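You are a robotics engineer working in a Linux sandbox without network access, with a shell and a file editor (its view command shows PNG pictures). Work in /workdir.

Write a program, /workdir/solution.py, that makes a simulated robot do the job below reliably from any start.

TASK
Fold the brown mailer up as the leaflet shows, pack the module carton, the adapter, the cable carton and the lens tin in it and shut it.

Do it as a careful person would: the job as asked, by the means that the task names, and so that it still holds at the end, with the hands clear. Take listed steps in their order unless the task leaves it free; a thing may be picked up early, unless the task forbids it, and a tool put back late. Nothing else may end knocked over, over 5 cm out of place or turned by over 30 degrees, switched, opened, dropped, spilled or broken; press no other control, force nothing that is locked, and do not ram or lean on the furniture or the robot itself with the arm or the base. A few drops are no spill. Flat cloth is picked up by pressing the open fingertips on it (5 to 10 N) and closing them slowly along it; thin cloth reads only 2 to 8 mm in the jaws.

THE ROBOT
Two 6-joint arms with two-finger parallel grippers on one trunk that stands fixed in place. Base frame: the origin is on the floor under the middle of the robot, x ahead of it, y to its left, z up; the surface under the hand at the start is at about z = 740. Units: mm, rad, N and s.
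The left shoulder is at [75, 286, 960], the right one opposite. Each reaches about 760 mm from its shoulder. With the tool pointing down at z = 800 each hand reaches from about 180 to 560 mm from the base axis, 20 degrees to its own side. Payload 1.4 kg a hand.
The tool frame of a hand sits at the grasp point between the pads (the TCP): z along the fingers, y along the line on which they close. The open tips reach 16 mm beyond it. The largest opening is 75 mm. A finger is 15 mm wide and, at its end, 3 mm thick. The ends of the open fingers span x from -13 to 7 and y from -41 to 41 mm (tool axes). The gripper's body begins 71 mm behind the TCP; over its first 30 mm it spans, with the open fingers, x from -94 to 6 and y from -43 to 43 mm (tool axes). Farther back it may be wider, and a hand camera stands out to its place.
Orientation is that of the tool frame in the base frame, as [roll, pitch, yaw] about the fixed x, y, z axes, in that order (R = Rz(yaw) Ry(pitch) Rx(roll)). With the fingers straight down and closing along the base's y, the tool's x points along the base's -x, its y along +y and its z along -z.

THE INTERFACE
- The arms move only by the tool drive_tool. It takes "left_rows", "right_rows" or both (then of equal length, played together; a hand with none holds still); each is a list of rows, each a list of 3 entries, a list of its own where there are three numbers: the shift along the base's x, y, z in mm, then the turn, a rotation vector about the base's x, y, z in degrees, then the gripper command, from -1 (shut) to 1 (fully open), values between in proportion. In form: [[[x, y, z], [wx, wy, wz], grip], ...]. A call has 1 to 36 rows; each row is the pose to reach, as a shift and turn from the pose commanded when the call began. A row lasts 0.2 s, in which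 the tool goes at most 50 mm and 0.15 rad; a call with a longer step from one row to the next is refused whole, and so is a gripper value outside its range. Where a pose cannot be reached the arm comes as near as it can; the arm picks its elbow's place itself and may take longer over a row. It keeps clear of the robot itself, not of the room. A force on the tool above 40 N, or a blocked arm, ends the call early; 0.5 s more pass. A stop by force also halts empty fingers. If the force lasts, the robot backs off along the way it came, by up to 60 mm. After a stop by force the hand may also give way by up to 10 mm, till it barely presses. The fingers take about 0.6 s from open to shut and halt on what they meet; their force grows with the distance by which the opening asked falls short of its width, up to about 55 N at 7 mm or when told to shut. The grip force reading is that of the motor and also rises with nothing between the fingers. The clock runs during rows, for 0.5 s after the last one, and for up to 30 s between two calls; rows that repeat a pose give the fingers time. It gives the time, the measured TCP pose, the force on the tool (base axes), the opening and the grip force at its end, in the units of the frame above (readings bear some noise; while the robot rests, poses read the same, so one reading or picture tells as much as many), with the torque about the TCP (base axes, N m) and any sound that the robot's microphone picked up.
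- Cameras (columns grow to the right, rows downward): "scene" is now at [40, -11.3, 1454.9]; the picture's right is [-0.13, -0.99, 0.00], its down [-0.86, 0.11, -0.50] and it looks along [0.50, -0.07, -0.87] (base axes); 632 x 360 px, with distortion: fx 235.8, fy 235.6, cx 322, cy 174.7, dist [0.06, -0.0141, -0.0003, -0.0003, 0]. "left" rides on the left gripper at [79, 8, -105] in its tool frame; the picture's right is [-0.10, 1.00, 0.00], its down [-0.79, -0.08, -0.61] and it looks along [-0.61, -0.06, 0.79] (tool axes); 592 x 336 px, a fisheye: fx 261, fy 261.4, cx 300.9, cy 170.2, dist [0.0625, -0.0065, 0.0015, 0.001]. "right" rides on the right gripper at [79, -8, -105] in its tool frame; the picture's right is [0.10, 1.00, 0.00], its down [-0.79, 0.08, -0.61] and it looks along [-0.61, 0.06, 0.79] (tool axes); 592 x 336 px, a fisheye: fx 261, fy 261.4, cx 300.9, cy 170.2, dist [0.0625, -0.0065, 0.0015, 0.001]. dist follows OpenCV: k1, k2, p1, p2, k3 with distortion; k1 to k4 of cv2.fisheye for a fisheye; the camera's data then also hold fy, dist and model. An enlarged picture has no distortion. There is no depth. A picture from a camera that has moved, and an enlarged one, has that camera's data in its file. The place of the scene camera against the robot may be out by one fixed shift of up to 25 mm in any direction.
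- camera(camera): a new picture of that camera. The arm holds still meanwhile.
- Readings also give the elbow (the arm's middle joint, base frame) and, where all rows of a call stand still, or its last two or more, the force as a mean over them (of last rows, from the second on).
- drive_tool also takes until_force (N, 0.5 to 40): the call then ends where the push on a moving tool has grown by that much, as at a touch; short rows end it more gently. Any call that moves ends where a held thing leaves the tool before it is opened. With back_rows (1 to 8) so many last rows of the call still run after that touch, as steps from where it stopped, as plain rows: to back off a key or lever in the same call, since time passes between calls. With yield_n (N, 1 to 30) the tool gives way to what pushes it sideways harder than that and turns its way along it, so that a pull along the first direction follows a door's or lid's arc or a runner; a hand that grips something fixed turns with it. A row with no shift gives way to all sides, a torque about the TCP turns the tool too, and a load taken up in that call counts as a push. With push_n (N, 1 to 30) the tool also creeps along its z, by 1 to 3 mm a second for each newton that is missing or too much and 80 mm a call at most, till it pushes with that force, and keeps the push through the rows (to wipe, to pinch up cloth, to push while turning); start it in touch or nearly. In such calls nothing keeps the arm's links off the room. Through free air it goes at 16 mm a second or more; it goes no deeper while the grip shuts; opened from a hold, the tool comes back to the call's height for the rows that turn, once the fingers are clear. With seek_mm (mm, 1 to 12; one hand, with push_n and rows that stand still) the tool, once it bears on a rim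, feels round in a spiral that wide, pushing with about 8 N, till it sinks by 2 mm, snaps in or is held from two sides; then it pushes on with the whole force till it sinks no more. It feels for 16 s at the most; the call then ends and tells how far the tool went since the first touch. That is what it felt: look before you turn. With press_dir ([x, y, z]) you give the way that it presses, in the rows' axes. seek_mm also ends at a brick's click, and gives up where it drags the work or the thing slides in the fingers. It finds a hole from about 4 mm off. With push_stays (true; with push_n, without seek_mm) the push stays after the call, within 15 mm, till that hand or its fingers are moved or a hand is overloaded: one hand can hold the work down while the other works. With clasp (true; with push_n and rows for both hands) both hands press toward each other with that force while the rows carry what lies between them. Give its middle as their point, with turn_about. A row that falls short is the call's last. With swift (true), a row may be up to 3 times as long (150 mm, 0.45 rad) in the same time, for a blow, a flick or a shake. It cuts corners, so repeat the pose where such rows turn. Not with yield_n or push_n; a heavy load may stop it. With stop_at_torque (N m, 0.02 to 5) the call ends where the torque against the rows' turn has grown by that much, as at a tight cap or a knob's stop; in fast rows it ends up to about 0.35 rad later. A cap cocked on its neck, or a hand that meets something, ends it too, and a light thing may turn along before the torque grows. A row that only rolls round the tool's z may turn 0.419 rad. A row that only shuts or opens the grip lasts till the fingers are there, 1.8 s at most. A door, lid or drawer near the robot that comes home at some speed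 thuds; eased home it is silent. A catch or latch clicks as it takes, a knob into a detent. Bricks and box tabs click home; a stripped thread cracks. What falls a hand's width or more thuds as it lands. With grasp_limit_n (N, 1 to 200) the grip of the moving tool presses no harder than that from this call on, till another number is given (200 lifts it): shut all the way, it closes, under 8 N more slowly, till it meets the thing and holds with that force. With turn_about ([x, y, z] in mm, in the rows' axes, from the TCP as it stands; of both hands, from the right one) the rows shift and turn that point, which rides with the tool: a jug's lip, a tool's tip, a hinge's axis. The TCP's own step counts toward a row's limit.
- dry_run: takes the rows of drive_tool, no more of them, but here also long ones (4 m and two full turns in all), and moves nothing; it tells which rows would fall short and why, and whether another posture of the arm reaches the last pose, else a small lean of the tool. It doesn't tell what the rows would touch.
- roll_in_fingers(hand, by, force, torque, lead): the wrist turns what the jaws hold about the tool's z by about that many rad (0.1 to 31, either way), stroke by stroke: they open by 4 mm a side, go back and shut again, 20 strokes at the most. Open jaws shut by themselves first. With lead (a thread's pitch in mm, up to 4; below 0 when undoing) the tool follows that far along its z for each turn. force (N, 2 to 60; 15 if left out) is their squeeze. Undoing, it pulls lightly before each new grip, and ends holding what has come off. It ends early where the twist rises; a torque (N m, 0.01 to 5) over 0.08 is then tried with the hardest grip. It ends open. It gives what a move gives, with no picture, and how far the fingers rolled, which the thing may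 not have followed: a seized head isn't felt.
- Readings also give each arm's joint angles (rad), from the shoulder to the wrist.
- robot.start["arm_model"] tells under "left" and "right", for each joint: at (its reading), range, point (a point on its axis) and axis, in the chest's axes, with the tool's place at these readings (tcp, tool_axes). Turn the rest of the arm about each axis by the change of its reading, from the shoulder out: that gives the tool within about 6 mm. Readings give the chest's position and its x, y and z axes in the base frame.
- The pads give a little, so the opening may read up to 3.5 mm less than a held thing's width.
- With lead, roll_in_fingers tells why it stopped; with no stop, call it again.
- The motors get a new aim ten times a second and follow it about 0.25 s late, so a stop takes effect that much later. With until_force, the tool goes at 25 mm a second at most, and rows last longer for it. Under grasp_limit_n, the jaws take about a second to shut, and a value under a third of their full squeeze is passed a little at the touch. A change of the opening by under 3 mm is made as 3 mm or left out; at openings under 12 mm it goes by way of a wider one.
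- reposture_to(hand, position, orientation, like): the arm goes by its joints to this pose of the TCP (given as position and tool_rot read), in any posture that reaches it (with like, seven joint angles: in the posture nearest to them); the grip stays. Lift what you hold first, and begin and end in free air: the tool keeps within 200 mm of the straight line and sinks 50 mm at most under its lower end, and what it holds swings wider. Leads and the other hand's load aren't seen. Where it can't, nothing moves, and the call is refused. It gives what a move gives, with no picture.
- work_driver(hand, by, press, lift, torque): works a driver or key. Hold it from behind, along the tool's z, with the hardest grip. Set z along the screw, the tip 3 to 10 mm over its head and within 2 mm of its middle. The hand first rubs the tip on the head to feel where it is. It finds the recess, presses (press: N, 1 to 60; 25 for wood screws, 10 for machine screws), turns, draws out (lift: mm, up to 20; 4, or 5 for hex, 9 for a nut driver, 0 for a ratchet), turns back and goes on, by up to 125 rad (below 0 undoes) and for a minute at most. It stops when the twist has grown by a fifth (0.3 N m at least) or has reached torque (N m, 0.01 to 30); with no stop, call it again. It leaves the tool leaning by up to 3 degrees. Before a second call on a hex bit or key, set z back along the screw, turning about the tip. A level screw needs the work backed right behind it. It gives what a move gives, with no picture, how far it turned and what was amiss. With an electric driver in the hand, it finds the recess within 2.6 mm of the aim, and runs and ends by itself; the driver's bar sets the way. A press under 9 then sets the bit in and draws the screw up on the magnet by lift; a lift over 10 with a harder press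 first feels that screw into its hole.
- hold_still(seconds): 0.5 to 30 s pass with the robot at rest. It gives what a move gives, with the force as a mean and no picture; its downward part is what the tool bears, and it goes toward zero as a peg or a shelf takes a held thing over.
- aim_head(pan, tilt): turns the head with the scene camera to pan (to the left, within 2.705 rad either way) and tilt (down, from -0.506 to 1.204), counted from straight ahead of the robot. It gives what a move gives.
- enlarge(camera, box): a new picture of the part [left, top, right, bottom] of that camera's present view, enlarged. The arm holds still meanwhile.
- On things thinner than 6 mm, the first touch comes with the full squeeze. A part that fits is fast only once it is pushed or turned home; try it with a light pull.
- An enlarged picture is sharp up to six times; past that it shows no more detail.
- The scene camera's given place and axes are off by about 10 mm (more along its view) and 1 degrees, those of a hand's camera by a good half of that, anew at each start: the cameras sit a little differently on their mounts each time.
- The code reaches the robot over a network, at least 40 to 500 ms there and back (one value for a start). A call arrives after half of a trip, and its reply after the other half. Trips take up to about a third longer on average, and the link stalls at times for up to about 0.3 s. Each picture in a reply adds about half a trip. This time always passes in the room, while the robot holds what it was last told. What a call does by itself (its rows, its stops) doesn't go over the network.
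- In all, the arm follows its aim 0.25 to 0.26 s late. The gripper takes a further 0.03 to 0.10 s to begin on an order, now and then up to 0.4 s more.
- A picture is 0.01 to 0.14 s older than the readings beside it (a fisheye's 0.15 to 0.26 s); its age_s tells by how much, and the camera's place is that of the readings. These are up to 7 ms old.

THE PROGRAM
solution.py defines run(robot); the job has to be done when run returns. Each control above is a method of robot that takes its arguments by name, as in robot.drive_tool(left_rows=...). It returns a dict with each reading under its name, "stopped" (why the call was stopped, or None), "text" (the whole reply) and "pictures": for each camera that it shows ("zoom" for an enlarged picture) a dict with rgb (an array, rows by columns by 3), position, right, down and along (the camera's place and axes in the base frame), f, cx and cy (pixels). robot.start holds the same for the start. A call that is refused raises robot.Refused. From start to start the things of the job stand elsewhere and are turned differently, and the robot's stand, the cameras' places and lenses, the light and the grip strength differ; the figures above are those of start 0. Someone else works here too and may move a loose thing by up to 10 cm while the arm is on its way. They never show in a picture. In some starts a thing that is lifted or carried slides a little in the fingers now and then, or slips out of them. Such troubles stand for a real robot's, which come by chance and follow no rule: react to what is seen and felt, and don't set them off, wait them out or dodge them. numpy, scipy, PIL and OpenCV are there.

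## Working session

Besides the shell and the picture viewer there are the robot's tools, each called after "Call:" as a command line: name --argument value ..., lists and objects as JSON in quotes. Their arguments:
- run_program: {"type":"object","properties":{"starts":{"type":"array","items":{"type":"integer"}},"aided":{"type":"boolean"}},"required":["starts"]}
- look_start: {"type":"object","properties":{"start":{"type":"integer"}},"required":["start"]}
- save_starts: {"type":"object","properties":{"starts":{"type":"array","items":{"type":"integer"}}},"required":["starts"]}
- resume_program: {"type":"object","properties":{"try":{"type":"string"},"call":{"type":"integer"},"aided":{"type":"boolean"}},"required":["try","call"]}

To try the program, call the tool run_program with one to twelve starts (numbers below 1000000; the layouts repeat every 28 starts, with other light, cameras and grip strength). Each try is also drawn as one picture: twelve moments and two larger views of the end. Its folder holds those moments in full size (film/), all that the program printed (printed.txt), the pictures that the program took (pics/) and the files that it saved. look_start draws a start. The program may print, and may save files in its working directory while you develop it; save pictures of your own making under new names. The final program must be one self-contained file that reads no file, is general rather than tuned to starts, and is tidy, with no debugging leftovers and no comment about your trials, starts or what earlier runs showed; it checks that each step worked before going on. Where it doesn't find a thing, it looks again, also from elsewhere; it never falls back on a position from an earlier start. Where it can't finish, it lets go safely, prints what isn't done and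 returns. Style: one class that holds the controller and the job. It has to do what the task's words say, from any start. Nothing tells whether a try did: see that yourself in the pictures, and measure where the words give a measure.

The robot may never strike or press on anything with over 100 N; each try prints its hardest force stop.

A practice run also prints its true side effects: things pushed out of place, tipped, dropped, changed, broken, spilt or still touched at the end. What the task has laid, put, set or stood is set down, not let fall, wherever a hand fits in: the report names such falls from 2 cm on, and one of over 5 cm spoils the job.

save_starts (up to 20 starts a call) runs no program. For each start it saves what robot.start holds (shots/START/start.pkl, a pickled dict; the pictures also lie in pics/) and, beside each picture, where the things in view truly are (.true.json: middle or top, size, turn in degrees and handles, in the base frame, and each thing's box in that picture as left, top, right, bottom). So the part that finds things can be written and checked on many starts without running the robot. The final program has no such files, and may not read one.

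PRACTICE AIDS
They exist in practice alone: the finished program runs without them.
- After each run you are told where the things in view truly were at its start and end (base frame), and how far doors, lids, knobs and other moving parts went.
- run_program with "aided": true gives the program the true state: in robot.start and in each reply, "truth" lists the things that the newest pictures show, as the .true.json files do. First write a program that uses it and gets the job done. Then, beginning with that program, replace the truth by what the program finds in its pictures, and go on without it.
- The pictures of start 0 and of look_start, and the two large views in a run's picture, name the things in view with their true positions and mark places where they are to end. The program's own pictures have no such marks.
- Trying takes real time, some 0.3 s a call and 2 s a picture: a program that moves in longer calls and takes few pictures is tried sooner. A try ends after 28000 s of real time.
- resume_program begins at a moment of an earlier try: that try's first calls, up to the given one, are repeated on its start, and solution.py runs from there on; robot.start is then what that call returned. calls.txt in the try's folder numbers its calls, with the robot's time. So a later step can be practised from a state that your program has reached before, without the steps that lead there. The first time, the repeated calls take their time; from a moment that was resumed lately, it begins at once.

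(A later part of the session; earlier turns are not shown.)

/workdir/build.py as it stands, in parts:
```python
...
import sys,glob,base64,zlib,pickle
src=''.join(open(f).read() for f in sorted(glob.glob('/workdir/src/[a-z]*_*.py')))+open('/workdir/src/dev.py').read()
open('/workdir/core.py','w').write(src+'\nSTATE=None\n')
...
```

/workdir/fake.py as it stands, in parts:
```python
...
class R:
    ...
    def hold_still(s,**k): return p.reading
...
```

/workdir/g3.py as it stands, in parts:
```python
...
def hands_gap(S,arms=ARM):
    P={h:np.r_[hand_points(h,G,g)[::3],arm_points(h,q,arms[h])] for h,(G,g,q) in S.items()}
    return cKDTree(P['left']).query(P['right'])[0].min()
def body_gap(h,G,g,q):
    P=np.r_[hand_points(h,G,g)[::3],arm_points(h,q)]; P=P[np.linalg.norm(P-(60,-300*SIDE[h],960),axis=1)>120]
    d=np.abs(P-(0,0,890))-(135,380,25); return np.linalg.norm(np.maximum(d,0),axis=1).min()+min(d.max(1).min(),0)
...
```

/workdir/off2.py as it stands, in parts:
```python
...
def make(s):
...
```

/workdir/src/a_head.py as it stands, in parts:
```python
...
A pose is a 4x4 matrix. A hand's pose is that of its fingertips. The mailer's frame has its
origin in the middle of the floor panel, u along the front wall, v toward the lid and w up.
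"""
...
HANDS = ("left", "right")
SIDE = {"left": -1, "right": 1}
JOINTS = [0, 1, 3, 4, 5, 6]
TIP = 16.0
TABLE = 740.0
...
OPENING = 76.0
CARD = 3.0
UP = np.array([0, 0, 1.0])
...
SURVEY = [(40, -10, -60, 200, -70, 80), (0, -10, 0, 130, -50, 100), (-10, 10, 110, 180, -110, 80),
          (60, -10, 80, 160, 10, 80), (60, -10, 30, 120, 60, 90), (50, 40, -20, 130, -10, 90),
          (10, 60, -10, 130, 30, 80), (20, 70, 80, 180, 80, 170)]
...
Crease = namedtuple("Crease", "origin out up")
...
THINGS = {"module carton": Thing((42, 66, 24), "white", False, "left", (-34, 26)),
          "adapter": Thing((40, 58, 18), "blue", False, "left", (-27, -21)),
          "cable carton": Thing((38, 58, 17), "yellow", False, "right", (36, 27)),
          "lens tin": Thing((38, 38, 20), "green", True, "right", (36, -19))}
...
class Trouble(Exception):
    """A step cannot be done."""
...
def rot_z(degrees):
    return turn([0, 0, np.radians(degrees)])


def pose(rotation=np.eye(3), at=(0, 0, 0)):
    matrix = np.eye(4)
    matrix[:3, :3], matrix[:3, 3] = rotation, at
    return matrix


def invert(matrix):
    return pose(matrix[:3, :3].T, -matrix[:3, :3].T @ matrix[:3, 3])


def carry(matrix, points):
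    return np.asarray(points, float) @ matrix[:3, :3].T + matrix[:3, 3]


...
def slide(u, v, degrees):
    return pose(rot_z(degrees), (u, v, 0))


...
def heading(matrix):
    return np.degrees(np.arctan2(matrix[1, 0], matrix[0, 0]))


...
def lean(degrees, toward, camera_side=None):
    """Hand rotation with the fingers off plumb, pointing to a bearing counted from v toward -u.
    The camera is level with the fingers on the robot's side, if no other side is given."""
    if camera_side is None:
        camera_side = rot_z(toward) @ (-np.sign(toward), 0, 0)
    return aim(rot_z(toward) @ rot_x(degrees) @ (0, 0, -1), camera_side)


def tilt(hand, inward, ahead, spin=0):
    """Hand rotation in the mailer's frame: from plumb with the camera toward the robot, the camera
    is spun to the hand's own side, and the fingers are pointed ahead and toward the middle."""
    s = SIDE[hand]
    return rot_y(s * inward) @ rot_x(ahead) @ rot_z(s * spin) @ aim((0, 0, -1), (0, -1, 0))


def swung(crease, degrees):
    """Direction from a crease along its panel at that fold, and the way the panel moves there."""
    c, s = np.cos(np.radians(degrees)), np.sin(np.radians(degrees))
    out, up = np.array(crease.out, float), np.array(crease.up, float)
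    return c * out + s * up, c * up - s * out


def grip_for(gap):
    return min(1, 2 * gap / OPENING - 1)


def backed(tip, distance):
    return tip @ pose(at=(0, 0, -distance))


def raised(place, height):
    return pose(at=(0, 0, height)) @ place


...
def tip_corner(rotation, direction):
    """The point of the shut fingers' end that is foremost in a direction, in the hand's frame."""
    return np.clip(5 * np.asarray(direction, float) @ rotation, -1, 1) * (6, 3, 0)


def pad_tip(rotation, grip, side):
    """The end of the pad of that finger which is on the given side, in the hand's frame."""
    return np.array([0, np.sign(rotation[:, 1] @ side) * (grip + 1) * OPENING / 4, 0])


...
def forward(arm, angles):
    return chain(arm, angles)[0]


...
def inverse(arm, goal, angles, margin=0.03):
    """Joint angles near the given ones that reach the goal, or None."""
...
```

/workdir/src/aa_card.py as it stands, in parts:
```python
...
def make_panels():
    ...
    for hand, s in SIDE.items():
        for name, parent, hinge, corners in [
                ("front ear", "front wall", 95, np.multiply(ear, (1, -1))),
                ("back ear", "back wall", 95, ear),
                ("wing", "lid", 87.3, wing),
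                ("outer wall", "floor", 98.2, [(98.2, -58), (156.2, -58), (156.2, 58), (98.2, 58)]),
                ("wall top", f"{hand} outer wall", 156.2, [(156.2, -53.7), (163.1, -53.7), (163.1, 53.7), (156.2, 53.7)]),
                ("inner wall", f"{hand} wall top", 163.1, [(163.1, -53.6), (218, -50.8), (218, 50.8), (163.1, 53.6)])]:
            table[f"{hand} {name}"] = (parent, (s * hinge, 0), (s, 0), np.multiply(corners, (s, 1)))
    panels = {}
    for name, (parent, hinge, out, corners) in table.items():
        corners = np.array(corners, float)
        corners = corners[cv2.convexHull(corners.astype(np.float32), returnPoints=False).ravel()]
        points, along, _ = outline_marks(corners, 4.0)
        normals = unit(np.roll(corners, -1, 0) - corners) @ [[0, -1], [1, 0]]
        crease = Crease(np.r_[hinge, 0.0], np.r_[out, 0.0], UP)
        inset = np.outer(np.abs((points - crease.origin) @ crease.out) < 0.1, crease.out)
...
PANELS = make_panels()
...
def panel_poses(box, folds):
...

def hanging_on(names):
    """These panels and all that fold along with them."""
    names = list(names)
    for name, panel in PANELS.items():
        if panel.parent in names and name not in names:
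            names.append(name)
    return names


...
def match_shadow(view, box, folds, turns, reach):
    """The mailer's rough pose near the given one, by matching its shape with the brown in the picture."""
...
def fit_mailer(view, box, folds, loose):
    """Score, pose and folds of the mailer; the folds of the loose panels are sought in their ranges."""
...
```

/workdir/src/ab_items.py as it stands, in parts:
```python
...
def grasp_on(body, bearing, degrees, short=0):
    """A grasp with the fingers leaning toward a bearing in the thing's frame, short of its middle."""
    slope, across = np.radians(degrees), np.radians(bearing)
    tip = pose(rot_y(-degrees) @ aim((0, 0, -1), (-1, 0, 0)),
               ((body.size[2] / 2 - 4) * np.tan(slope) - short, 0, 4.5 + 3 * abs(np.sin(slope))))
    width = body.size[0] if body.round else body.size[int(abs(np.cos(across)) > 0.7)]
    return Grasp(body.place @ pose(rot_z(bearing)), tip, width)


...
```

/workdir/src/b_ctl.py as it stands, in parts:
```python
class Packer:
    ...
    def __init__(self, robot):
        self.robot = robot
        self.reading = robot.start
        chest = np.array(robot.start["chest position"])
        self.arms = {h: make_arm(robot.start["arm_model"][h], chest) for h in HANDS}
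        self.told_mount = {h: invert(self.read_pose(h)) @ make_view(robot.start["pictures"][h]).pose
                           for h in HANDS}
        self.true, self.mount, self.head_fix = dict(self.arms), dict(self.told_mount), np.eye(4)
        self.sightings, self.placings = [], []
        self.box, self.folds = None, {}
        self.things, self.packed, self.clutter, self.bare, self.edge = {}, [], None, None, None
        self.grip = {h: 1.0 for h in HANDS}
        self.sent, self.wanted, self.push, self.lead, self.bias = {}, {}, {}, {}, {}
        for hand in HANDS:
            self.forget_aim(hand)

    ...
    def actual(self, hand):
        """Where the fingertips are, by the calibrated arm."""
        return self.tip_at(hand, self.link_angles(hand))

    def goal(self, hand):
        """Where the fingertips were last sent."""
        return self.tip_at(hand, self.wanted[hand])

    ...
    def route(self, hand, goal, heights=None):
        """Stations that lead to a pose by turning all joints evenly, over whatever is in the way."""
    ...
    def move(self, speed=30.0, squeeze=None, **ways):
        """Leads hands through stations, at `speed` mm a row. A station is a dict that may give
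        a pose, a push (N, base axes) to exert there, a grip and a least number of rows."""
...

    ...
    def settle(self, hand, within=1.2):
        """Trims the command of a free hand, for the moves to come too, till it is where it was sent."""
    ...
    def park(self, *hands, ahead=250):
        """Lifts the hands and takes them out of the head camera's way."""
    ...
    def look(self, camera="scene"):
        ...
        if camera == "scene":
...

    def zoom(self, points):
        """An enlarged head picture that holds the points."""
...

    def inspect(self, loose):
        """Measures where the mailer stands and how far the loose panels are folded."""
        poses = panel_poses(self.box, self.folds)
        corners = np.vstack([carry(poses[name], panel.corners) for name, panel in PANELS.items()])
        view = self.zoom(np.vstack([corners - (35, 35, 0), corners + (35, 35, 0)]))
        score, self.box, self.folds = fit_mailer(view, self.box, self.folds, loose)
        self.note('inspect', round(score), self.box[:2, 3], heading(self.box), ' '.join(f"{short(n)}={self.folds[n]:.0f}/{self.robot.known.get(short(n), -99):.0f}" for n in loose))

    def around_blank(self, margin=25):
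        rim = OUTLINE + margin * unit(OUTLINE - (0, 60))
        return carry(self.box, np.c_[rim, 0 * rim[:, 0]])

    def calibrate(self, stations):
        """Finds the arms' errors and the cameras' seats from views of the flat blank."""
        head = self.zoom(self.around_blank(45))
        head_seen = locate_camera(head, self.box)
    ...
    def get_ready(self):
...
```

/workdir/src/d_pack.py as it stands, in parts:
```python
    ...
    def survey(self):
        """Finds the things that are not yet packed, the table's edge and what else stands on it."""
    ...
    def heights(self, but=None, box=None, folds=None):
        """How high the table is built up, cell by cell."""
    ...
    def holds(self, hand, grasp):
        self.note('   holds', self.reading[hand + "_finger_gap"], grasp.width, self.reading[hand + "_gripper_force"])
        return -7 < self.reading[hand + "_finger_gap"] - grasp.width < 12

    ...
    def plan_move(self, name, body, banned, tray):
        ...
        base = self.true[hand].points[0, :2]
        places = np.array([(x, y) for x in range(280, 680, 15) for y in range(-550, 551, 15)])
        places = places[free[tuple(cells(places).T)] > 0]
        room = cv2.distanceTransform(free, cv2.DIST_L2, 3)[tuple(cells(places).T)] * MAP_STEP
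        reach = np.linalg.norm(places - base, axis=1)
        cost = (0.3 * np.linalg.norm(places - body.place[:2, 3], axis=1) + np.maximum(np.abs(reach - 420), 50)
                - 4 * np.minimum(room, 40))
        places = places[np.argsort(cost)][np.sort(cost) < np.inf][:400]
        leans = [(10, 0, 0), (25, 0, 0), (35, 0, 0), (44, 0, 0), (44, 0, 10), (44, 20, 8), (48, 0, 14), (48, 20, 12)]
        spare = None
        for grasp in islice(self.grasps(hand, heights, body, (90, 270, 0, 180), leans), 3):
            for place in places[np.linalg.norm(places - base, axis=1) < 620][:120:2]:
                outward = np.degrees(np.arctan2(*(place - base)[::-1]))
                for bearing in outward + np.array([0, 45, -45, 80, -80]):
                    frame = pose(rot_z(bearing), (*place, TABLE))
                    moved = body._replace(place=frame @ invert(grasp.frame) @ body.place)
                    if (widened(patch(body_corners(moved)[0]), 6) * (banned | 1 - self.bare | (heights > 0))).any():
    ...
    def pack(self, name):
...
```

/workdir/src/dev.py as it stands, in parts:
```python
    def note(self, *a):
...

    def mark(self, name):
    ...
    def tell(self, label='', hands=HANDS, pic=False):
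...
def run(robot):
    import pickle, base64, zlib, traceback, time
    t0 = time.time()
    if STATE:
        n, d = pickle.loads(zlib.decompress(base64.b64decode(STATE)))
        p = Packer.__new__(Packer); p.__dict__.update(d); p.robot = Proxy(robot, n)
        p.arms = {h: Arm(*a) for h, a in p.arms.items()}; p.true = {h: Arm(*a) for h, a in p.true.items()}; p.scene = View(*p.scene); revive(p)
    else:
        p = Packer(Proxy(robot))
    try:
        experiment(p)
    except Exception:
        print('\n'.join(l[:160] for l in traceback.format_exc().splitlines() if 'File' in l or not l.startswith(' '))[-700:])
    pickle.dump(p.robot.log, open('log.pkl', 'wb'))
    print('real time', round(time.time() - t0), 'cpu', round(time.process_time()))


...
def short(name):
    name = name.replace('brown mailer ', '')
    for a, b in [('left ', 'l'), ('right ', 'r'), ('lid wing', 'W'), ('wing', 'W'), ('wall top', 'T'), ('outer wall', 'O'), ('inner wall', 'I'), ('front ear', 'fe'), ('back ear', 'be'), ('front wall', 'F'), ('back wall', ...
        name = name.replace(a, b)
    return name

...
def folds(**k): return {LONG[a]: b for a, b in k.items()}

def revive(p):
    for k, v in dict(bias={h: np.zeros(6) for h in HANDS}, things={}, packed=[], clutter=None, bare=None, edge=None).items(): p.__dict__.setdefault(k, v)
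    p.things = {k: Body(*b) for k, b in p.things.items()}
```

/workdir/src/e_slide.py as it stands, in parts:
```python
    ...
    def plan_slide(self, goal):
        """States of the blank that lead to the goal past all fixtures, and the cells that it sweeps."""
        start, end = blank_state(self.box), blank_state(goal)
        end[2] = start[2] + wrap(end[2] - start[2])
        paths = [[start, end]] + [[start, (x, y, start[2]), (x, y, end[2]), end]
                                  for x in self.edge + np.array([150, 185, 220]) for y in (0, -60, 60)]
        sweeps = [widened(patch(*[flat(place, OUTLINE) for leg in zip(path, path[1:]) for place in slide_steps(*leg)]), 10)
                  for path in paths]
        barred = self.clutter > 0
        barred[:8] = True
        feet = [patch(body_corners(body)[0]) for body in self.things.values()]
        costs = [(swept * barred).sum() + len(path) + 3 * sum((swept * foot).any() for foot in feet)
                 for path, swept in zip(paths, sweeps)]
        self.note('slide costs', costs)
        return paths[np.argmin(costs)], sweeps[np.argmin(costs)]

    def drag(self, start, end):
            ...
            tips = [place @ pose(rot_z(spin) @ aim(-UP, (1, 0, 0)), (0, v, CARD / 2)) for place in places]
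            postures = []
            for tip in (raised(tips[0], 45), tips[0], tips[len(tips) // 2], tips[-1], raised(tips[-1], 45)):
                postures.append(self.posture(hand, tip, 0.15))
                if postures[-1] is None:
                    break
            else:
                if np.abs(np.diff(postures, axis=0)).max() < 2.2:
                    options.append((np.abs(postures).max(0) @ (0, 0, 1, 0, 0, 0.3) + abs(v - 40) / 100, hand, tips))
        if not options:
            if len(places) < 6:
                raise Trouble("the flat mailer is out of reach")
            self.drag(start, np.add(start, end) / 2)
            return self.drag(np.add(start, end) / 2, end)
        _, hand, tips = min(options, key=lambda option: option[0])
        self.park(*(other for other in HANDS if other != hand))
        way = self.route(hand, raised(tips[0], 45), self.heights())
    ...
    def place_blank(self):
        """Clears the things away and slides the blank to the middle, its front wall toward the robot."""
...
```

```bash
cd /workdir && python3 - <<'E'
s=open('src/d_pack.py').read()
s=s.replace("(48, 0, 14), (48, 20, 12)]","(48, 0, 14), (48, 20, 12),\n                 (52, 0, 15), (52, 20, 13)]")
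open('src/d_pack.py','w').write(s)
s=open('src/ab_items.py').read()
s=s.replace("4.5 + 3 * abs(np.sin(slope))","4.5 + 5 * np.sin(slope) ** 2")
open('src/ab_items.py','w').write(s)
s=open('src/e_slide.py').read()
s=s.replace("options.append((np.abs(postures).max(0) @ (0, 0, 1, 0, 0, 0.3) + abs(v - 40) / 100, hand, tips))","twist, elbow = np.abs(postures).max(0)[5], np.min(postures, axis=0)[2]\n                    options.append((0.3 * twist - min(elbow, 1.3) + abs(v - 40) / 100, hand, tips))")
s=s.replace("self.note('slide costs', costs)\n        ","")
open('src/e_slide.py','w').write(s)
s=open('src/b_ctl.py').read()
a=s.index('    def inspect(self'); b=s.index('    def around_blank')
s=s[:a]+'''    def inspect(self, loose):
        """Measures where the mailer stands and how far the loose panels are folded."""
        _, rough = match_shadow(self.look(), self.box, self.folds, range(-40, 41, 5), 130)
        change = invert(self.box) @ rough
        moved = np.linalg.norm(change[:2, 3]) > 9 or abs(heading(change)) > 6
        starts, corners = [self.box, rough][:1 + moved], []
        for box in starts:
            poses = panel_poses(box, self.folds)
            corners += [carry(poses[name], panel.corners) for name, panel in PANELS.items()]
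        view = self.zoom(np.vstack([np.vstack(corners) + (margin, margin, 0) for margin in (-35, 35)]))
        score, self.box, self.folds = max((fit_mailer(view, box, self.folds, loose) for box in starts),
                                          key=lambda fit: fit[0])
        self.note('inspect', round(score), 'moved' * moved, self.box[:2, 3], heading(self.box), ' '.join(f"{short(n)}={self.folds[n]:.0f}/{self.robot.known.get(short(n), -99):.0f}" for n in loose))

'''+s[b:]
s=s.replace("        self.box, self.folds = None, {}\n","        self.box, self.folds = None, dict.fromkeys(PANELS, 0)\n")
open('src/b_ctl.py','w').write(s)
s=open('src/dev.py').read()
s=s.replace("    p.things = {k: Body","    p.folds = {**dict.fromkeys(PANELS, 0), **p.folds}\n    p.things = {k: Body")
open('src/dev.py','w').write(s)
s=open('src/aa_card.py').read()
s=s.replace('''def hanging_on(''','''def on_lid(lid, tuck, distance, outside=0.0):
    """A point on the tuck flap that far from the lid's edge, the way along it and the way it folds."""
    hinge = Crease(np.array([0, 57.5, 58.2]), (0, 0, 1), (0, -1, 0))
    along, normal = swung(hinge, lid + tuck)
    return hinge.origin + 109.5 * swung(hinge, lid)[0] + distance * along - outside * normal, along, normal


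def hanging_on(''')
open('src/aa_card.py','w').write(s)
s=open('src/a_head.py').read()
s=s.replace('SIDE = {"left": -1, "right": 1}\n','SIDE = {"left": -1, "right": 1}\nOTHER = {"left": "right", "right": "left"}\n')
open('src/a_head.py','w').write(s)
E
git init -q . 2>/dev/null; rm -rf .git; cp src/c_fold.py tmp/c_fold_old.py
cat > src/c_fold.py <<'E'

    # ------------------------------------------------------------ working on the mailer

    def at(self, rotation, point, part=(0, 0, 0), push=None, **more):
        """A station in the mailer's frame that brings a part of the hand to a point."""
        if push is not None:
            more["push"] = self.box[:3, :3] @ push
        return dict(pose=self.box @ pose(rotation, np.subtract(point, rotation @ part)), **more)

    def on_arc(self, rotation, crease, degrees, radius, part=(0, 0, 0), inward=0, onward=0, **more):
        """A station on a panel's outer face, pushing toward the crease and on round it."""
        along, normal = swung(crease, degrees)
        return self.at(rotation, crease.origin + radius * along - CARD / 2 * normal, part,
                       onward * normal - inward * along, **more)

    def where(self, hand, part=(0, 0, 0)):
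        return carry(invert(self.box) @ self.actual(hand), part)

    def fold_felt(self, hand, crease, part=(0, 0, 0)):
        """How far a panel is folded whose outer face the hand bears on."""
        arm = self.where(hand, part) - crease.origin
        out, up = arm @ crease.out, arm @ crease.up
        return (np.degrees(np.arctan2(up, out) + CARD / 2 / np.hypot(up, out)) + 90) % 360 - 90

    def go(self, hand, speed, *stations):
        self.move(speed=speed, **{hand: stations})

    def come(self, hand, first, *more):
        """Brings a free hand to a station over all that is in the way, and then through further ones."""
        way = self.route(hand, first["pose"], self.heights())
        self.go(hand, 35, *[{**first, **station, "rows": 1} for station in way], *more)

    def wait(self, seconds):
        self.reading = self.robot.hold_still(seconds=seconds)

    def hold(self, hand, rotation, point, force=14, top=0.0):
        """Presses the card to the table, or a thing of that height to the card."""
        point = np.array([*point, 3.5 + top])
        self.go(hand, 30, self.at(rotation, point + 45 * UP, grip=-1), self.at(rotation, point + 10 * UP))
        self.go(hand, 6, self.at(rotation, point), dict(push=-force * UP))
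        if abs(self.where(hand)[2] - top) > 9:
            raise Trouble(f"the {hand} hand does not rest on the mailer")

    def hold_floor(self, hand):
        s, rotation = SIDE[hand], tilt(hand, 20, 27)
        self.come(hand, self.at(rotation, (s * 70, -30, 120), grip=-1), self.at(rotation, (s * 22, -5, 70)))
        self.hold(hand, rotation, (s * 22, -5))

    def hold_wall(self, hand):
        """Sets the slightly open fingers astride a side wall and presses it down."""
        s, rotation, grip = SIDE[hand], tilt(hand, 55, 3), grip_for(11)
        upper = pad_tip(rotation, grip, UP)
        self.come(hand, self.at(rotation, (s * 150, -15, 105), grip=grip), self.at(rotation, (s * 106, -8, 64), upper))
        self.settle(hand, 2)
        self.go(hand, 4, self.at(rotation, (s * 92, -8, 64), upper))
        self.go(hand, 4, self.at(rotation, (s * 92, -8, 59), upper, (0, 0, -3)))
        self.go(hand, 6, dict(push=self.box[:3, :3] @ (-2 * s, 0, -14)))
        if self.where(hand, upper)[2] < 50:
            raise Trouble(f"the {hand} hand has missed the wall")

    def let_go(self, hand, height=75):
        self.go(hand, 10, dict(push=(0, 0, 0)), dict(pose=raised(self.goal(hand), height)))

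    def step_aside(self, hand):
        self.go(hand, 30, self.at(tilt(hand, 30, 15), (SIDE[hand] * 190, -20, 110), push=(0, 0, 0)))

    def pinch(self, hand, *stations):
        self.go(hand, 8, *stations, dict(rows=2))
        if not 0.8 < self.reading[hand + "_finger_gap"] < 7:
            raise Trouble(f"the {hand} hand has missed the card")

    def meet_edge(self, hand, rotation, part, edge, out, force):
        """Sets a finger on the table beside a flat panel and pushes it against the panel's edge."""
        edge, out = np.array([*edge, -1.0]), np.array(out, float)
        beside = edge + 11 * out
        self.go(hand, 30, self.at(rotation, beside + 45 * UP, part, (0, 0, 0)), self.at(rotation, beside + 10 * UP, part))
        self.go(hand, 4, self.at(rotation, beside, part, -2.5 * UP), self.at(rotation, edge, part, -2 * out - 2.5 * UP),
                self.at(rotation, edge, part, -force * out - 1.5 * UP))

    def radius_felt(self, hand, crease, part=(0, 0, 0)):
        arm = self.where(hand, part) - crease.origin
        return np.hypot(arm @ crease.out, arm @ crease.up)

    def press_fold(self, hand, crease, degrees, part=(0, 0, 0)):
        """Bears on a panel until it is folded that far, and gives the crease time to set."""
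        normal = self.box[:3, :3] @ swung(crease, degrees)[1]
        for _ in range(5):
            short = degrees - self.fold_felt(hand, crease, part)
            if short < 3 or self.push[hand] @ normal > 12:
                break
            self.go(hand, 3, dict(push=self.push[hand] + normal * min(0.16 * short, 2.5)))
        self.wait(6)
        self.tell(f'pressed {self.fold_felt(hand, crease, part):.0f} {self.push[hand] @ normal:.1f}', [])

    # ------------------------------------------------------------ the front and back walls

    def crease_front_wall(self):
        """Tips the floor up about the back crease, takes the front wall by its faces and keeps
        it upright while the floor comes down again. Ends with the fingers astride the wall."""
        hinge, facing = Crease(np.array([68, 56.5, 0]), (0, -1, 0), UP), (1, 0, 0)
        holding, rotation = lean(40, -100, (-1, 0, 0)), lean(20, 0, facing)
        part = pad_tip(rotation, 0, (0, -1, 0))
        self.come("left", self.at(holding, (-60, 80, 90), grip=-1))
        self.hold("left", holding, (-50, 90), 16)
        self.come("right", self.at(rotation, (68, -130, 70), part, grip=0))

        def tipped(degrees, radius, inward, onward):
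            return self.on_arc(lean(min(20, 90 - degrees), 0, facing), hinge, degrees, radius, part, inward, onward)

        def astride(floor, wall, **more):
            point = hinge.origin + 113 * swung(hinge, floor)[0] + 33 * swung(hinge, wall)[0]
            return self.at(lean(90 - wall, 0, facing), point, **more)

        self.meet_edge("right", rotation, part, (68, -113.8), (0, -1, 0), 3.5)
        self.tell('edge', ['right'])
        self.go("right", 5, tipped(3, 170, 3.5, 0.5), tipped(8, 170, 3.5, 1))
        self.tell(f'8 r={self.radius_felt("right", hinge, part):.0f}', ['right'])
        self.go("right", 9, tipped(16, 169, 3, 1.5), tipped(30, 168, 2.5, 1.5), tipped(45, 166, 1.5, 1.2))
        self.go("right", 9, tipped(60, 160, 0.5, 1.2), tipped(78, 146, 0.5, 1.2))
        self.tell('up', ['right'])
        self.folds["back wall"] = 35
        self.pinch("right", astride(77, 81, grip=-1, rows=5))
        self.wait(3)
        self.go("right", 10, astride(55, 70, push=(0, 0, 0)))
        self.let_go("left", 25)
        self.go("left", 30, self.at(lean(40, -90, (-1, 0, 0)), (-205, 88, 60)))
        self.go("right", 10, astride(30, 76, push=-UP), astride(12, 83))
        self.go("right", 8, astride(0, 90, push=-3 * UP))
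        self.folds["front wall"] = 45
        self.tell('upright', ['right'])

    def raise_front_wall(self):
        front, holding = Crease(np.array([68, -56.5, 0]), (0, -1, 0), UP), lean(38, -85)
        rotation = lean(10, 0, (1, 0, 0))
        part = pad_tip(rotation, 0, (0, -1, 0))
        fresh = self.folds["front wall"] < 35
        if fresh:
            self.crease_front_wall()
            self.go("left", 30, self.at(holding, (-205, 12, 85)))
        else:
            self.come("left", self.at(holding, (-205, 12, 85), grip=-1))
        self.go("left", 30, self.at(holding, (-60, 12, 80)))
        self.hold("left", holding, (-50, 12))
        if fresh:
            self.go("right", 8, self.on_arc(rotation, front, 88, 36, part, 0, 1, grip=0, rows=4))
        else:
            start = self.folds["front wall"]
            self.come("right", self.at(rotation, (68, -70 - 57 * np.cos(np.radians(start)), 85), part, grip=0))
            self.go("right", 8, self.at(rotation, (68, -70 - 57 * np.cos(np.radians(start)), 32), part),
                    self.on_arc(rotation, front, max(start, 75), 45, part, 0, 1.5))
        self.go("right", 5, *[self.on_arc(rotation, front, degrees, 44, part, 0, force)
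                              for degrees, force in [(90, 2.5), (105, 3), (125, 4), (150, 5)]])
        self.press_fold("right", front, 152, part)
        self.go("right", 8, *[self.on_arc(rotation, front, degrees, radius, part)
                              for degrees, radius in [(125, 46), (100, 48), (70, 55), (65, 85)]])
        self.folds["front wall"] = 85
        self.let_go("left")

    def raise_back_wall(self):
        """Hooks a finger under the lid, which stands off the table by now, and swings it over."""
        def hooked(degrees, radius, u, slope, bearing, force=0.0):
            return self.on_arc(lean(slope, bearing), Crease(np.array([u, 56.5, 0]), (0, 1, 0), UP),
                               degrees, radius, onward=force)

        self.come("left", self.at(lean(45, -80), (-125, -15, 75), grip=-1))
        self.hold("left", lean(45, -80), (-125, -15))
        start = self.folds["back wall"]
        swing = [(25, 190, 56, 58, 62), (42, 188, 56, 58, 68, 0.3), (60, 184, 56, 58, 78, 0.7),
                 (85, 182, 56, 55, 90, 1.2), (108, 175, 50, 45, 90, 1.5)]
        swing = swing[max(0, sum(station[0] < start - 6 for station in swing) - 1):]
        degrees, radius, _, slope, bearing = swing[0][:5]
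        self.come("right", dict(hooked(degrees + 5, radius, 185, slope, bearing), grip=-1))
        self.go("right", 12, hooked(degrees, radius, 110, slope, bearing), hooked(*swing[0][:5]))
        self.tell('hook', ['right'])
        self.go("right", 10, *[hooked(*station) for station in swing[1:]])
        self.go("right", 10, hooked(118, 110, 20, 35, 90, 2.5), hooked(135, 100, 10, 35, 90, 3),
                hooked(146, 75, 10, 35, 90, 4.5), hooked(150, 46, 10, 35, 90, 7))
        self.press_fold("right", Crease(np.array([10, 56.5, 0]), (0, 1, 0), UP), 150)
        self.go("right", 10, hooked(125, 50, 10, 35, 90), hooked(100, 60, 20, 35, 90), hooked(70, 70, 40, 35, 90),
                self.at(lean(35, 80), (190, 100, 70)))
        self.folds["back wall"] = 85
        self.let_go("left")

    # ------------------------------------------------------------ the ears

    def fold_ears(self, hand):
        s, back, front = SIDE[hand], f"{hand} back ear", f"{hand} front ear"
        self.hold_floor(OTHER[hand])

        def behind(ear, degrees, radius, off, rotation, force):
            along, normal = swung(ear, degrees)
            return self.at(rotation, ear.origin + radius * along - off * normal, push=force * normal)

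        if self.folds[back] < 68:
            ear = Crease(np.array([s * 95, 56.5, 11]), (s, 0, 0), (0, -1, 0))
            self.come(hand, self.at(tilt(hand, 48, 5), (s * 190, 80, 70), grip=-1),
                      self.at(tilt(hand, 48, 0), (s * 175, 92, 25)), self.at(tilt(hand, 48, 0), (s * 136, 90, 12)))
            self.go(hand, 9, *[behind(ear, degrees, radius, off, tilt(hand, *angles), force)
                               for degrees, radius, off, angles, force in [
                (-10, 41, 6.5, (48, 0, 0), 0.8), (20, 41, 6.5, (48, 0, 0), 0.8), (55, 40, 5.5, (46, 12, 0), 0.8),
                (90, 39, 4.5, (45, 28, 0), 0.8), (120, 39, 5.5, (35, 38, 20), 0.8), (143, 39, 6.5, (25, 42, 20), 1.5),
                (154, 39, 6.5, (22, 42, 20), 1.5)]])
            self.wait(3)
            self.go(hand, 15, self.at(tilt(hand, 30, 35, 10), (s * 72, 2, 25), push=(0, 0, 0)),
                    self.at(tilt(hand, 30, 30, 10), (s * 85, -10, 75)))
            self.folds[back] = 82
            self.tell('back ear', [])
        if self.folds[front] < 68:
            ear = Crease(np.array([s * 95, -56.5, 11]), (s, 0, 0), (0, 1, 0))
            self.come(hand, self.at(tilt(hand, 40, 20, 90), (s * 140, -88, 80), grip=-1),
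                      self.at(tilt(hand, 44, 20, 90), (s * 136, -86, 12)))
            self.go(hand, 9, *[behind(ear, degrees, radius, off, tilt(hand, 45, ahead, 90), 0.8)
                               for degrees, radius, off, ahead in [(-10, 41, 4.5, 20), (20, 41, 4.5, 20), (55, 40, 5.5, 15),
                                                                   (90, 39, 5.5, 8), (120, 39, 5.5, 2), (150, 39, 5.5, 0)]])
            self.wait(3)
            self.go(hand, 12, self.at(tilt(hand, 35, 5, 90), (s * 70, -14, 35), push=(0, 0, 0)),
                    self.at(tilt(hand, 35, 10, 90), (s * 85, -14, 85)))
            self.folds[front] = 82
            self.tell('front ear', [])
        self.step_aside(hand)
        self.let_go(OTHER[hand])

    def square_walls(self, hand):
        """Pushes the front and back walls upright; the ears, standing on the floor, keep them so."""
        s, rotation = SIDE[hand], tilt(hand, 25, 10, 90)
        self.come(hand, self.at(rotation, (s * 75, -88, 85), grip=-1), self.at(rotation, (s * 70, -82, 42)))
        self.go(hand, 6, self.at(rotation, (s * 70, -60, 42), push=(0, 1.5, 0)))
        self.go(hand, 12, self.at(rotation, (s * 70, -80, 42), push=(0, 0, 0)), self.at(rotation, (s * 100, -80, 90)))
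        rotation = lean(40, s * 90)
        self.go(hand, 30, self.at(tilt(hand, 35, 10, 30), (s * 190, 0, 80)), self.at(rotation, (s * 180, 100, 45)),
                self.at(rotation, (s * 80, 95, 42)))
        self.go(hand, 6, self.at(rotation, (s * 70, 66, 42), push=(0, -1.5, 0)))
        self.go(hand, 12, self.at(rotation, (s * 80, 92, 42), push=(0, 0, 0)))
        self.go(hand, 30, self.at(rotation, (s * 190, 95, 50)))
        self.tell('squared', [])

    # ------------------------------------------------------------ the rolled side walls

    def crease_inner_wall(self, hand):
        """Pushes on the inner wall's edge and swings it up about the wall's top."""
        s, radius = SIDE[hand], 64.5
        out, plumb = np.array([s, 0, 0]), tilt(hand, -1, -2, -2)
        crease = Crease(np.array([s * 156.2, -30, 0]), out, UP)

        def on_edge(degrees, share=1.0):
            along, normal = swung(crease, degrees)
            push = 1.8 * min(1, 0.15 + degrees / 45) * normal - np.interp(degrees, (20, 50), (7, 5.5)) * along
            point = crease.origin + radius * along + 3 * np.cos(np.radians(min(degrees, 90))) * out
            return self.at(tilt(hand, -1, -2, np.interp(degrees, (50, 100), (-2, -62))), point, push=share * push)

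        self.come(hand, self.at(plumb, (s * 240, -30, 75), grip=-1))
        for _ in range(3):
            self.meet_edge(hand, plumb, (0, 0, 0), (s * (159.2 + radius), -30), out, 8)
            self.go(hand, 7, *map(on_edge, (12, 25, 38, 50)))
            self.tell(f'start r={self.radius_felt(hand, crease):.1f}', [])
            if self.radius_felt(hand, crease) > radius - 9:
                break
        self.go(hand, 7, *map(on_edge, (63, 76, 89, 102, 115, 128)))
        self.wait(3)
        self.go(hand, 10, on_edge(110, 0.8), on_edge(93, 0.6), on_edge(75, 0.3))
        self.go(hand, 12, self.at(plumb, crease.origin + (radius + 25) * swung(crease, 75)[0], push=(0, 0, 0)))
        self.folds[f"{hand} wall top"], self.folds[f"{hand} inner wall"] = 68, 0
        self.tell('creased', [])

    def crease_outer_wall(self, hand):
        """Takes the raised inner wall by its faces and lifts the outer wall with it."""
        s = SIDE[hand]
        crease = Crease(np.array([s * 98.2, -26, 0]), (s, 0, 0), UP)
        outer = self.folds[f"{hand} outer wall"]
        inner = outer + self.folds[f"{hand} wall top"] + self.folds[f"{hand} inner wall"]

        def on_wall(outer, inner, distance, ahead=20, **more):
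            point = crease.origin + 58 * swung(crease, outer)[0] + distance * swung(crease, inner)[0]
            return self.at(tilt(hand, 90 - inner, ahead), point, **more)

        self.go(hand, 12, on_wall(outer, inner, 80, 18, grip=0.2), on_wall(outer, inner, 38, 18))
        self.pinch(hand, dict(grip=-1, rows=4))
        self.go(hand, 8, *[on_wall(outer, inner, 38, push=1.5 * swung(crease, outer)[1])
                           for outer, inner in [(15, 78), (40, 88), (72, 98)]])
        self.wait(2)
        self.go(hand, 12, on_wall(45, 95, 40, push=(0, 0, 0)), dict(grip=0.3, rows=3),
                self.at(tilt(hand, 10, 20), (s * 140, -26, 122)))
        self.folds[f"{hand} outer wall"] = 38
        self.tell('carried', [])

    def lock_wall(self, hand):
        """One finger pushes the outer wall up while the other rolls the inner wall down to its slots."""
        s = SIDE[hand]

        def cage(u, w, inward, gap, across=0.0, down=0.0, **more):
            rotation, grip = tilt(hand, inward, 18), grip_for(gap)
            return self.at(rotation, (s * u, -26, w), pad_tip(rotation, grip, (s, 0, 0)), (-s * across, 0, -down),
                           grip=grip, **more)

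        self.go(hand, 20, cage(215, 95, 35, 48), cage(200, 38, 44, 48))
        heard = ""
        for station in [(160, 36, 44, 48, 0.7, 0), (125, 39, 44, 48, 1.2, 0), (102, 47, 40, 48, 1.4, 0),
                        (101.5, 35, 30, 48, 1.2, 1), (101, 26, 12, 40, 1, 1.5), (101, 14, 3, 38, 0.5, 2.5),
                        (101, 5, -2, 36, 0, 3), (101, 4, -3, 27, 0, 1.5), (101, 4, -3, 19, 0, 1), (101, 4, -3, 13, 0, 1),
                        (102.5, 14, -8, 13, 0, -1), (102.5, 2, -8, 13, 0, 3)]:
            self.go(hand, 6, cage(*station, rows=3), dict(rows=1))
            heard += self.reading["text"]
            station[1] in (47, 2) and self.tell(f'cage {station[1]} {self.reading[hand + "_finger_gap"]}', [hand])
        self.go(hand, 12, dict(grip=-0.4, rows=3, push=(0, 0, 0)), self.at(tilt(hand, 0, 18), (s * 94.7, -26, 80)))
        rotation = tilt(hand, 5, 15)
        self.go(hand, 12, self.at(rotation, (s * 93, -10, 80), grip=-1))
        self.go(hand, 5, self.at(rotation, (s * 93, -10, 60)), dict(push=-10 * UP))
        self.tell('seat', [hand])
        self.let_go(hand, 45)
        self.folds.update({f"{hand} {name}": 90 for name in ("outer wall", "wall top", "inner wall", "front ear", "back ear")})

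    def roll_wall(self, hand):
        self.hold_floor(OTHER[hand])
        outer = self.folds[f"{hand} outer wall"]
        inner = self.folds[f"{hand} wall top"] + self.folds[f"{hand} inner wall"]
        if min(self.folds["front wall"], self.folds["back wall"]) < 87:
            self.square_walls(hand)
        if outer < 25 and inner < 45:
            self.crease_inner_wall(hand)
        else:
            self.come(hand, self.at(tilt(hand, 22, 18), (SIDE[hand] * 190, -26, 130), grip=0.2))
        if outer < 25:
            self.crease_outer_wall(hand)
        self.lock_wall(hand)
        self.step_aside(hand)
        self.let_go(OTHER[hand])

    # ------------------------------------------------------------ the lid

    def fold_wing(self, hand):
        s, holder = SIDE[hand], OTHER[hand]
        body = self.things["adapter" if holder == "left" else "lens tin"]
        u, v, _ = carry(invert(self.box), body.place[:3, 3])
        u += 12 * (holder == "left")
        rotation = tilt(holder, 12, 24) if holder == "left" else tilt(holder, 4, 32)
        self.come(holder, self.at(rotation, (u - s * 15, v - 25, 125), grip=-1))
        self.hold(holder, rotation, (u, v + 3), top=body.size[2])
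        crease = Crease(np.array([s * 87.3, 56, 108]), (s, 0, 0), (0, -1, 0))
        self.come(hand, self.at(tilt(hand, 50, 5), (s * 200, 30, 120), grip=-1),
                  self.at(tilt(hand, 55, -2), (s * 175, 85, 112)), self.at(tilt(hand, 55, -2), (s * 125, 80, 108)))
        for degrees, angles, force in [(0, (55, -2, 0), 1.5), (20, (55, -2, 0), 2.5), (50, (55, 2, 0), 2.5),
                                       (90, (55, 20, 0), 2.5), (130, (50, 45, 20), 2.5), (150, (47, 54, 40), 2.5),
                                       (172, (45, 58, 50), 2.5), (176, (45, 58, 50), 4)]:
            rotation = tilt(hand, *angles)
            self.go(hand, 8, self.on_arc(rotation, crease, degrees, 37, tip_corner(rotation, swung(crease, degrees)[1]), -0.4, force))
        self.wait(3)
        self.go(hand, 12, self.at(tilt(hand, 40, 45, 30), (s * 64, 0, 108), push=(0, 0, 0)),
                self.at(tilt(hand, 40, 30, 10), (s * 110, -25, 115)))
        self.folds[f"{hand} wing"] = 95
        self.step_aside(hand)
        self.go(holder, 10, dict(push=(0, 0, 0)), dict(pose=backed(self.goal(holder), 70)))

    def fold_tuck(self):
        """Takes the tuck flap by its faces and bends it forward."""
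        def on_tuck(ahead, lid, tuck, distance, **more):
            return self.at(tilt("right", 0, ahead, 90), on_lid(lid, tuck, distance)[0] + (28, 0, 0), **more)

        lid, tuck = self.folds["lid"], self.folds["tuck"]
        self.come("right", self.at(tilt("right", 10, 45, 60), (60, -30, 200), grip=0.8), on_tuck(30 + tuck, lid, tuck, 64))
        self.go("right", 12, on_tuck(25 + tuck, lid, tuck, 14))
        self.pinch("right", on_tuck(25 + tuck, 0, 25 + tuck, 12, grip=-1, rows=5))
        self.go("right", 10, on_tuck(55, -3, 58, 12), on_tuck(85, -6, 91, 12))
        self.wait(3)
        self.go("right", 10, on_tuck(50, 4, 46, 12))
        self.go("right", 12, dict(grip=-0.3, rows=3), on_tuck(50, 4, 46, 70))
        self.folds.update(lid=7, tuck=43)
        self.go("right", 30, self.at(tilt("right", 10, 45, 60), (140, -60, 200)))

    def swing_lid(self):
        """The near finger keeps the tuck flap bent in while the far one brings the lid down."""
        aside, ahead = np.array([10, 0, 0]), np.array([0, 1, 0])

        def on_tuck(lid, tuck, distance, slope, gap, onward=0.0, along_push=0.0, outside=1.5):
            point, along, normal = on_lid(lid, tuck, distance, outside)
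            rotation, grip = tilt("right", 0, slope, 90), grip_for(gap)
            part = pad_tip(rotation, grip, -ahead) * (1 + 3 / gap * (lid + tuck < 90 + slope))
            return self.at(rotation, point + aside, part, onward * normal + along_push * along, grip=grip)

        far = pad_tip(tilt("right", 0, 0, 90), grip_for(53), ahead)

        def on_top(lid, slope, back, down):
            return self.at(tilt("right", 0, slope, 90), on_lid(lid, 0, -46, 1.5)[0] + aside, far, (0, back, -down),
                           grip=grip_for(53), rows=4)

        def felt():
            return self.fold_felt("right", Crease(np.array([0, 57.5, 58.2]), UP, -ahead), far)

        lid, tuck = self.folds["lid"], self.folds["tuck"]
        slope = np.interp(lid, (7, 40), (25, 15))
        self.come("right", on_tuck(lid, tuck, 60, slope + 5, 66, outside=45))
        self.go("right", 15, on_tuck(lid, tuck, 41, slope, 66, outside=12))
        self.settle("right", 1.5)
        self.go("right", 7, on_tuck(lid, tuck, 41, slope, 66, 0.3))
        for station in [(12, 65, 41, 22, 66, 1.8, -0.3), (25, 80, 41, 20, 66, 2.6, -0.3), (40, 88, 41, 15, 62, 2.7)]:
            if station[0] > lid or station[0] == 40:
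                self.go("right", 7, on_tuck(max(lid, station[0]), *station[1:]))
        self.tell('near', ['right'])
        for station in [(48, 7, 2, 1.5), (55, 14, 1.5, 2.5), (62, 20, 1.2, 3.5), (68, 20, 1, 4)]:
            self.go("right", 5, on_top(*station))
        self.tell(f'both {felt():.0f}', [])
        for force in (5, 6, 7.5):
            if felt() > 66:
                break
            self.go("right", 5, on_top(68, 20, 0.5, force))
        self.tell(f'entered {felt():.0f}', ['right'])
        if felt() > 64:
            self.go("right", 5, on_top(74, 13, -0.5, 5), on_top(82, 3, -0.5, 6), on_top(90, -4, 0, 8))
            self.wait(5)
        self.tell(f'pressed {felt():.0f}', [])
        self.folds.update(lid=min(90, felt()), tuck=90)
        self.let_go("right", 60)

    def shut_lid(self):
        self.hold_wall("left")
        if self.folds["tuck"] < 30:
            self.fold_tuck()
            self.inspect({"lid": (-20, 40), "tuck": (0, 90)})
        if self.folds["tuck"] >= 30:
            self.swing_lid()
        self.let_go("left", 40)
E
cat > src/f_job.py <<'E'

    # ------------------------------------------------------------ the job

    def withdraw(self):
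        """Takes the hands off whatever they touch."""
        for hand in sorted(HANDS, key=lambda h: -self.push[h][2]):
            if self.goal(hand)[2, 3] < TABLE + 215:
                gap = min(OPENING, self.reading[hand + "_finger_gap"] + 14)
                self.go(hand, 10, dict(pose=self.actual(hand), push=(0, 0, 0), rows=3))
                self.move(squeeze=200, **{hand: [dict(grip=grip_for(gap), rows=3)]})
                self.go(hand, 12, dict(pose=backed(self.goal(hand), 60)))

    def attempt(self, what, step, loose, done):
        """Does a step of the folding until the head camera shows that it has worked."""
        for _ in range(4):
            if done():
                self.mark(what.replace(' ', '_'))
                return
            try:
                step()
            except Trouble as trouble:
                print(f"{what}: {trouble}")
                self.withdraw()
            self.park()
            self.inspect(loose)
        if not done():
            raise Trouble(f"{what} would not fold")

    def folded(self, degrees, *names):
        return all(self.folds[name] >= degrees for name in names)

    def fold_tray(self):
        walls = {"front wall": (0, 110), "back wall": (0, 110)}
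        self.attempt("the front wall", self.raise_front_wall, walls, lambda: self.folded(76, "front wall"))
        self.attempt("the back wall", self.raise_back_wall, walls, lambda: self.folded(76, "back wall"))
        walls = {"front wall": (65, 100), "back wall": (65, 100)}
        for hand in HANDS[::-1]:
            ears = [f"{hand} back ear", f"{hand} front ear"]
            self.attempt(f"the {hand} ears", lambda: self.fold_ears(hand), {**walls, **dict.fromkeys(ears, (-20, 110))},
                         lambda: self.folded(68, *ears))
        for hand in HANDS:
            outer, top, inner = (f"{hand} {name}" for name in ("outer wall", "wall top", "inner wall"))
            self.attempt(f"the {hand} side wall", lambda: self.roll_wall(hand),
                         {outer: (0, 100), top: (0, 100), inner: (0, 100), **walls},
                         lambda: self.folded(82, outer) and self.folds[top] + self.folds[inner] > 168)

    def close_up(self):
        for hand in HANDS:
            self.attempt(f"the {hand} wing", lambda: self.fold_wing(hand), {"lid": (-20, 30), f"{hand} wing": (0, 125)},
                         lambda: self.folded(86, f"{hand} wing"))
        self.attempt("the lid", self.shut_lid, {"lid": (-20, 95), "tuck": (0, 110)}, lambda: self.folded(85, "lid"))

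    def do_job(self):
        self.get_ready()
        self.mark('cal')
        self.place_blank()
        self.mark('placed')
        self.calibrate(SURVEY)
        self.park()
        self.mark('ready')
        self.fold_tray()
        self.pack_all()
        self.close_up()

    def pack_all(self):
        self.survey()
        for name in THINGS:
            if name not in self.packed:
                self.pack(name)
                self.mark(name.replace(' ', '_'))
E
sed -i 's/def close_up(self)/def close_mailer(self)/; s/self.close_up()/self.close_mailer()/' src/f_job.py
python3 build.py; cat > t.py <<'E'
from off2 import *
import g3
for x0,y0,yaw in [(388,0,-90),(400,25,-86),(420,0,-90),(450,0,-90),(470,0,-90),(482,25,-86),(482,-25,-94),(482,-25,-86),(482,25,-94)]:
    p=make(21); p.box=pose(rot_z(yaw),(x0,y0,741.5)); p.clutter=p.clutter*0; p.park(); p.mark=p.wait=lambda *a:None; p.inspect=lambda l:None
    p.things={n:b._replace(place=p.box@slide(*THINGS[n].berth,90)) for n,b in p.things.items()}; keep=p.things; p.things={}
    p.pinch=lambda h,*s:p.go(h,8,*s); p.withdraw=lambda:1/0
    old=p.send; log=[]
    def send(steps,sq):
        old(steps,sq); cmd={h:(p.sent[h],p.grip[h],inverse(p.arms[h],p.sent[h],p.wanted[h],0)) for h in HANDS}
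        f=[x.name+':'+str(x.lineno) for x in __import__('traceback').extract_stack() if 'core' in x.filename and x.name not in('go','move','attempt','<lambda>','fold_tray','close_mailer')][-1]
        if any(v[2] is None for v in cmd.values()): log.append(f'{f} NOIK'); return
        gap=g3.hands_gap(cmd); bg=min(g3.body_gap(h,*v) for h,v in cmd.items()); el=min(p.wanted[h][2] for h in HANDS)
        if gap<28 or bg<15 or el<0.55: log.append(f'{f} gap {gap:.0f} body {bg:.0f} elbow {el:.2f}')
    p.send=send
    try: p.fold_tray(); p.things=keep; p.close_mailer(); r='ok'
    except Exception as e: r=repr(e)
    print(x0,y0,yaw,r,round(p.rows*0.2),log)
E
python3 t.py
```

```text
388 0 -90 ok 472 []
400 25 -86 ok 473 []
420 0 -90 ok 474 []
the back wall: the right hand cannot reach [ 672. -185.  835.]
450 0 -90 ZeroDivisionError('division by zero') 70 []
the front wall: the left hand cannot reach [550.  60. 832.]
470 0 -90 ZeroDivisionError('division by zero') 0 []
the front wall: the left hand cannot reach [568.  81. 790.]
482 25 -86 ZeroDivisionError('division by zero') 4 ['come:1058 gap 454 body 58 elbow 0.40']
the front wall: the left hand cannot reach [566.  29. 832.]
482 -25 -94 ZeroDivisionError('division by zero') 0 []
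the front wall: the left hand cannot reach [558.  40. 832.]
482 -25 -86 ZeroDivisionError('division by zero') 0 []
the front wall: the left hand cannot reach [566.  79. 832.]
482 25 -94 ZeroDivisionError('division by zero') 0 []
```

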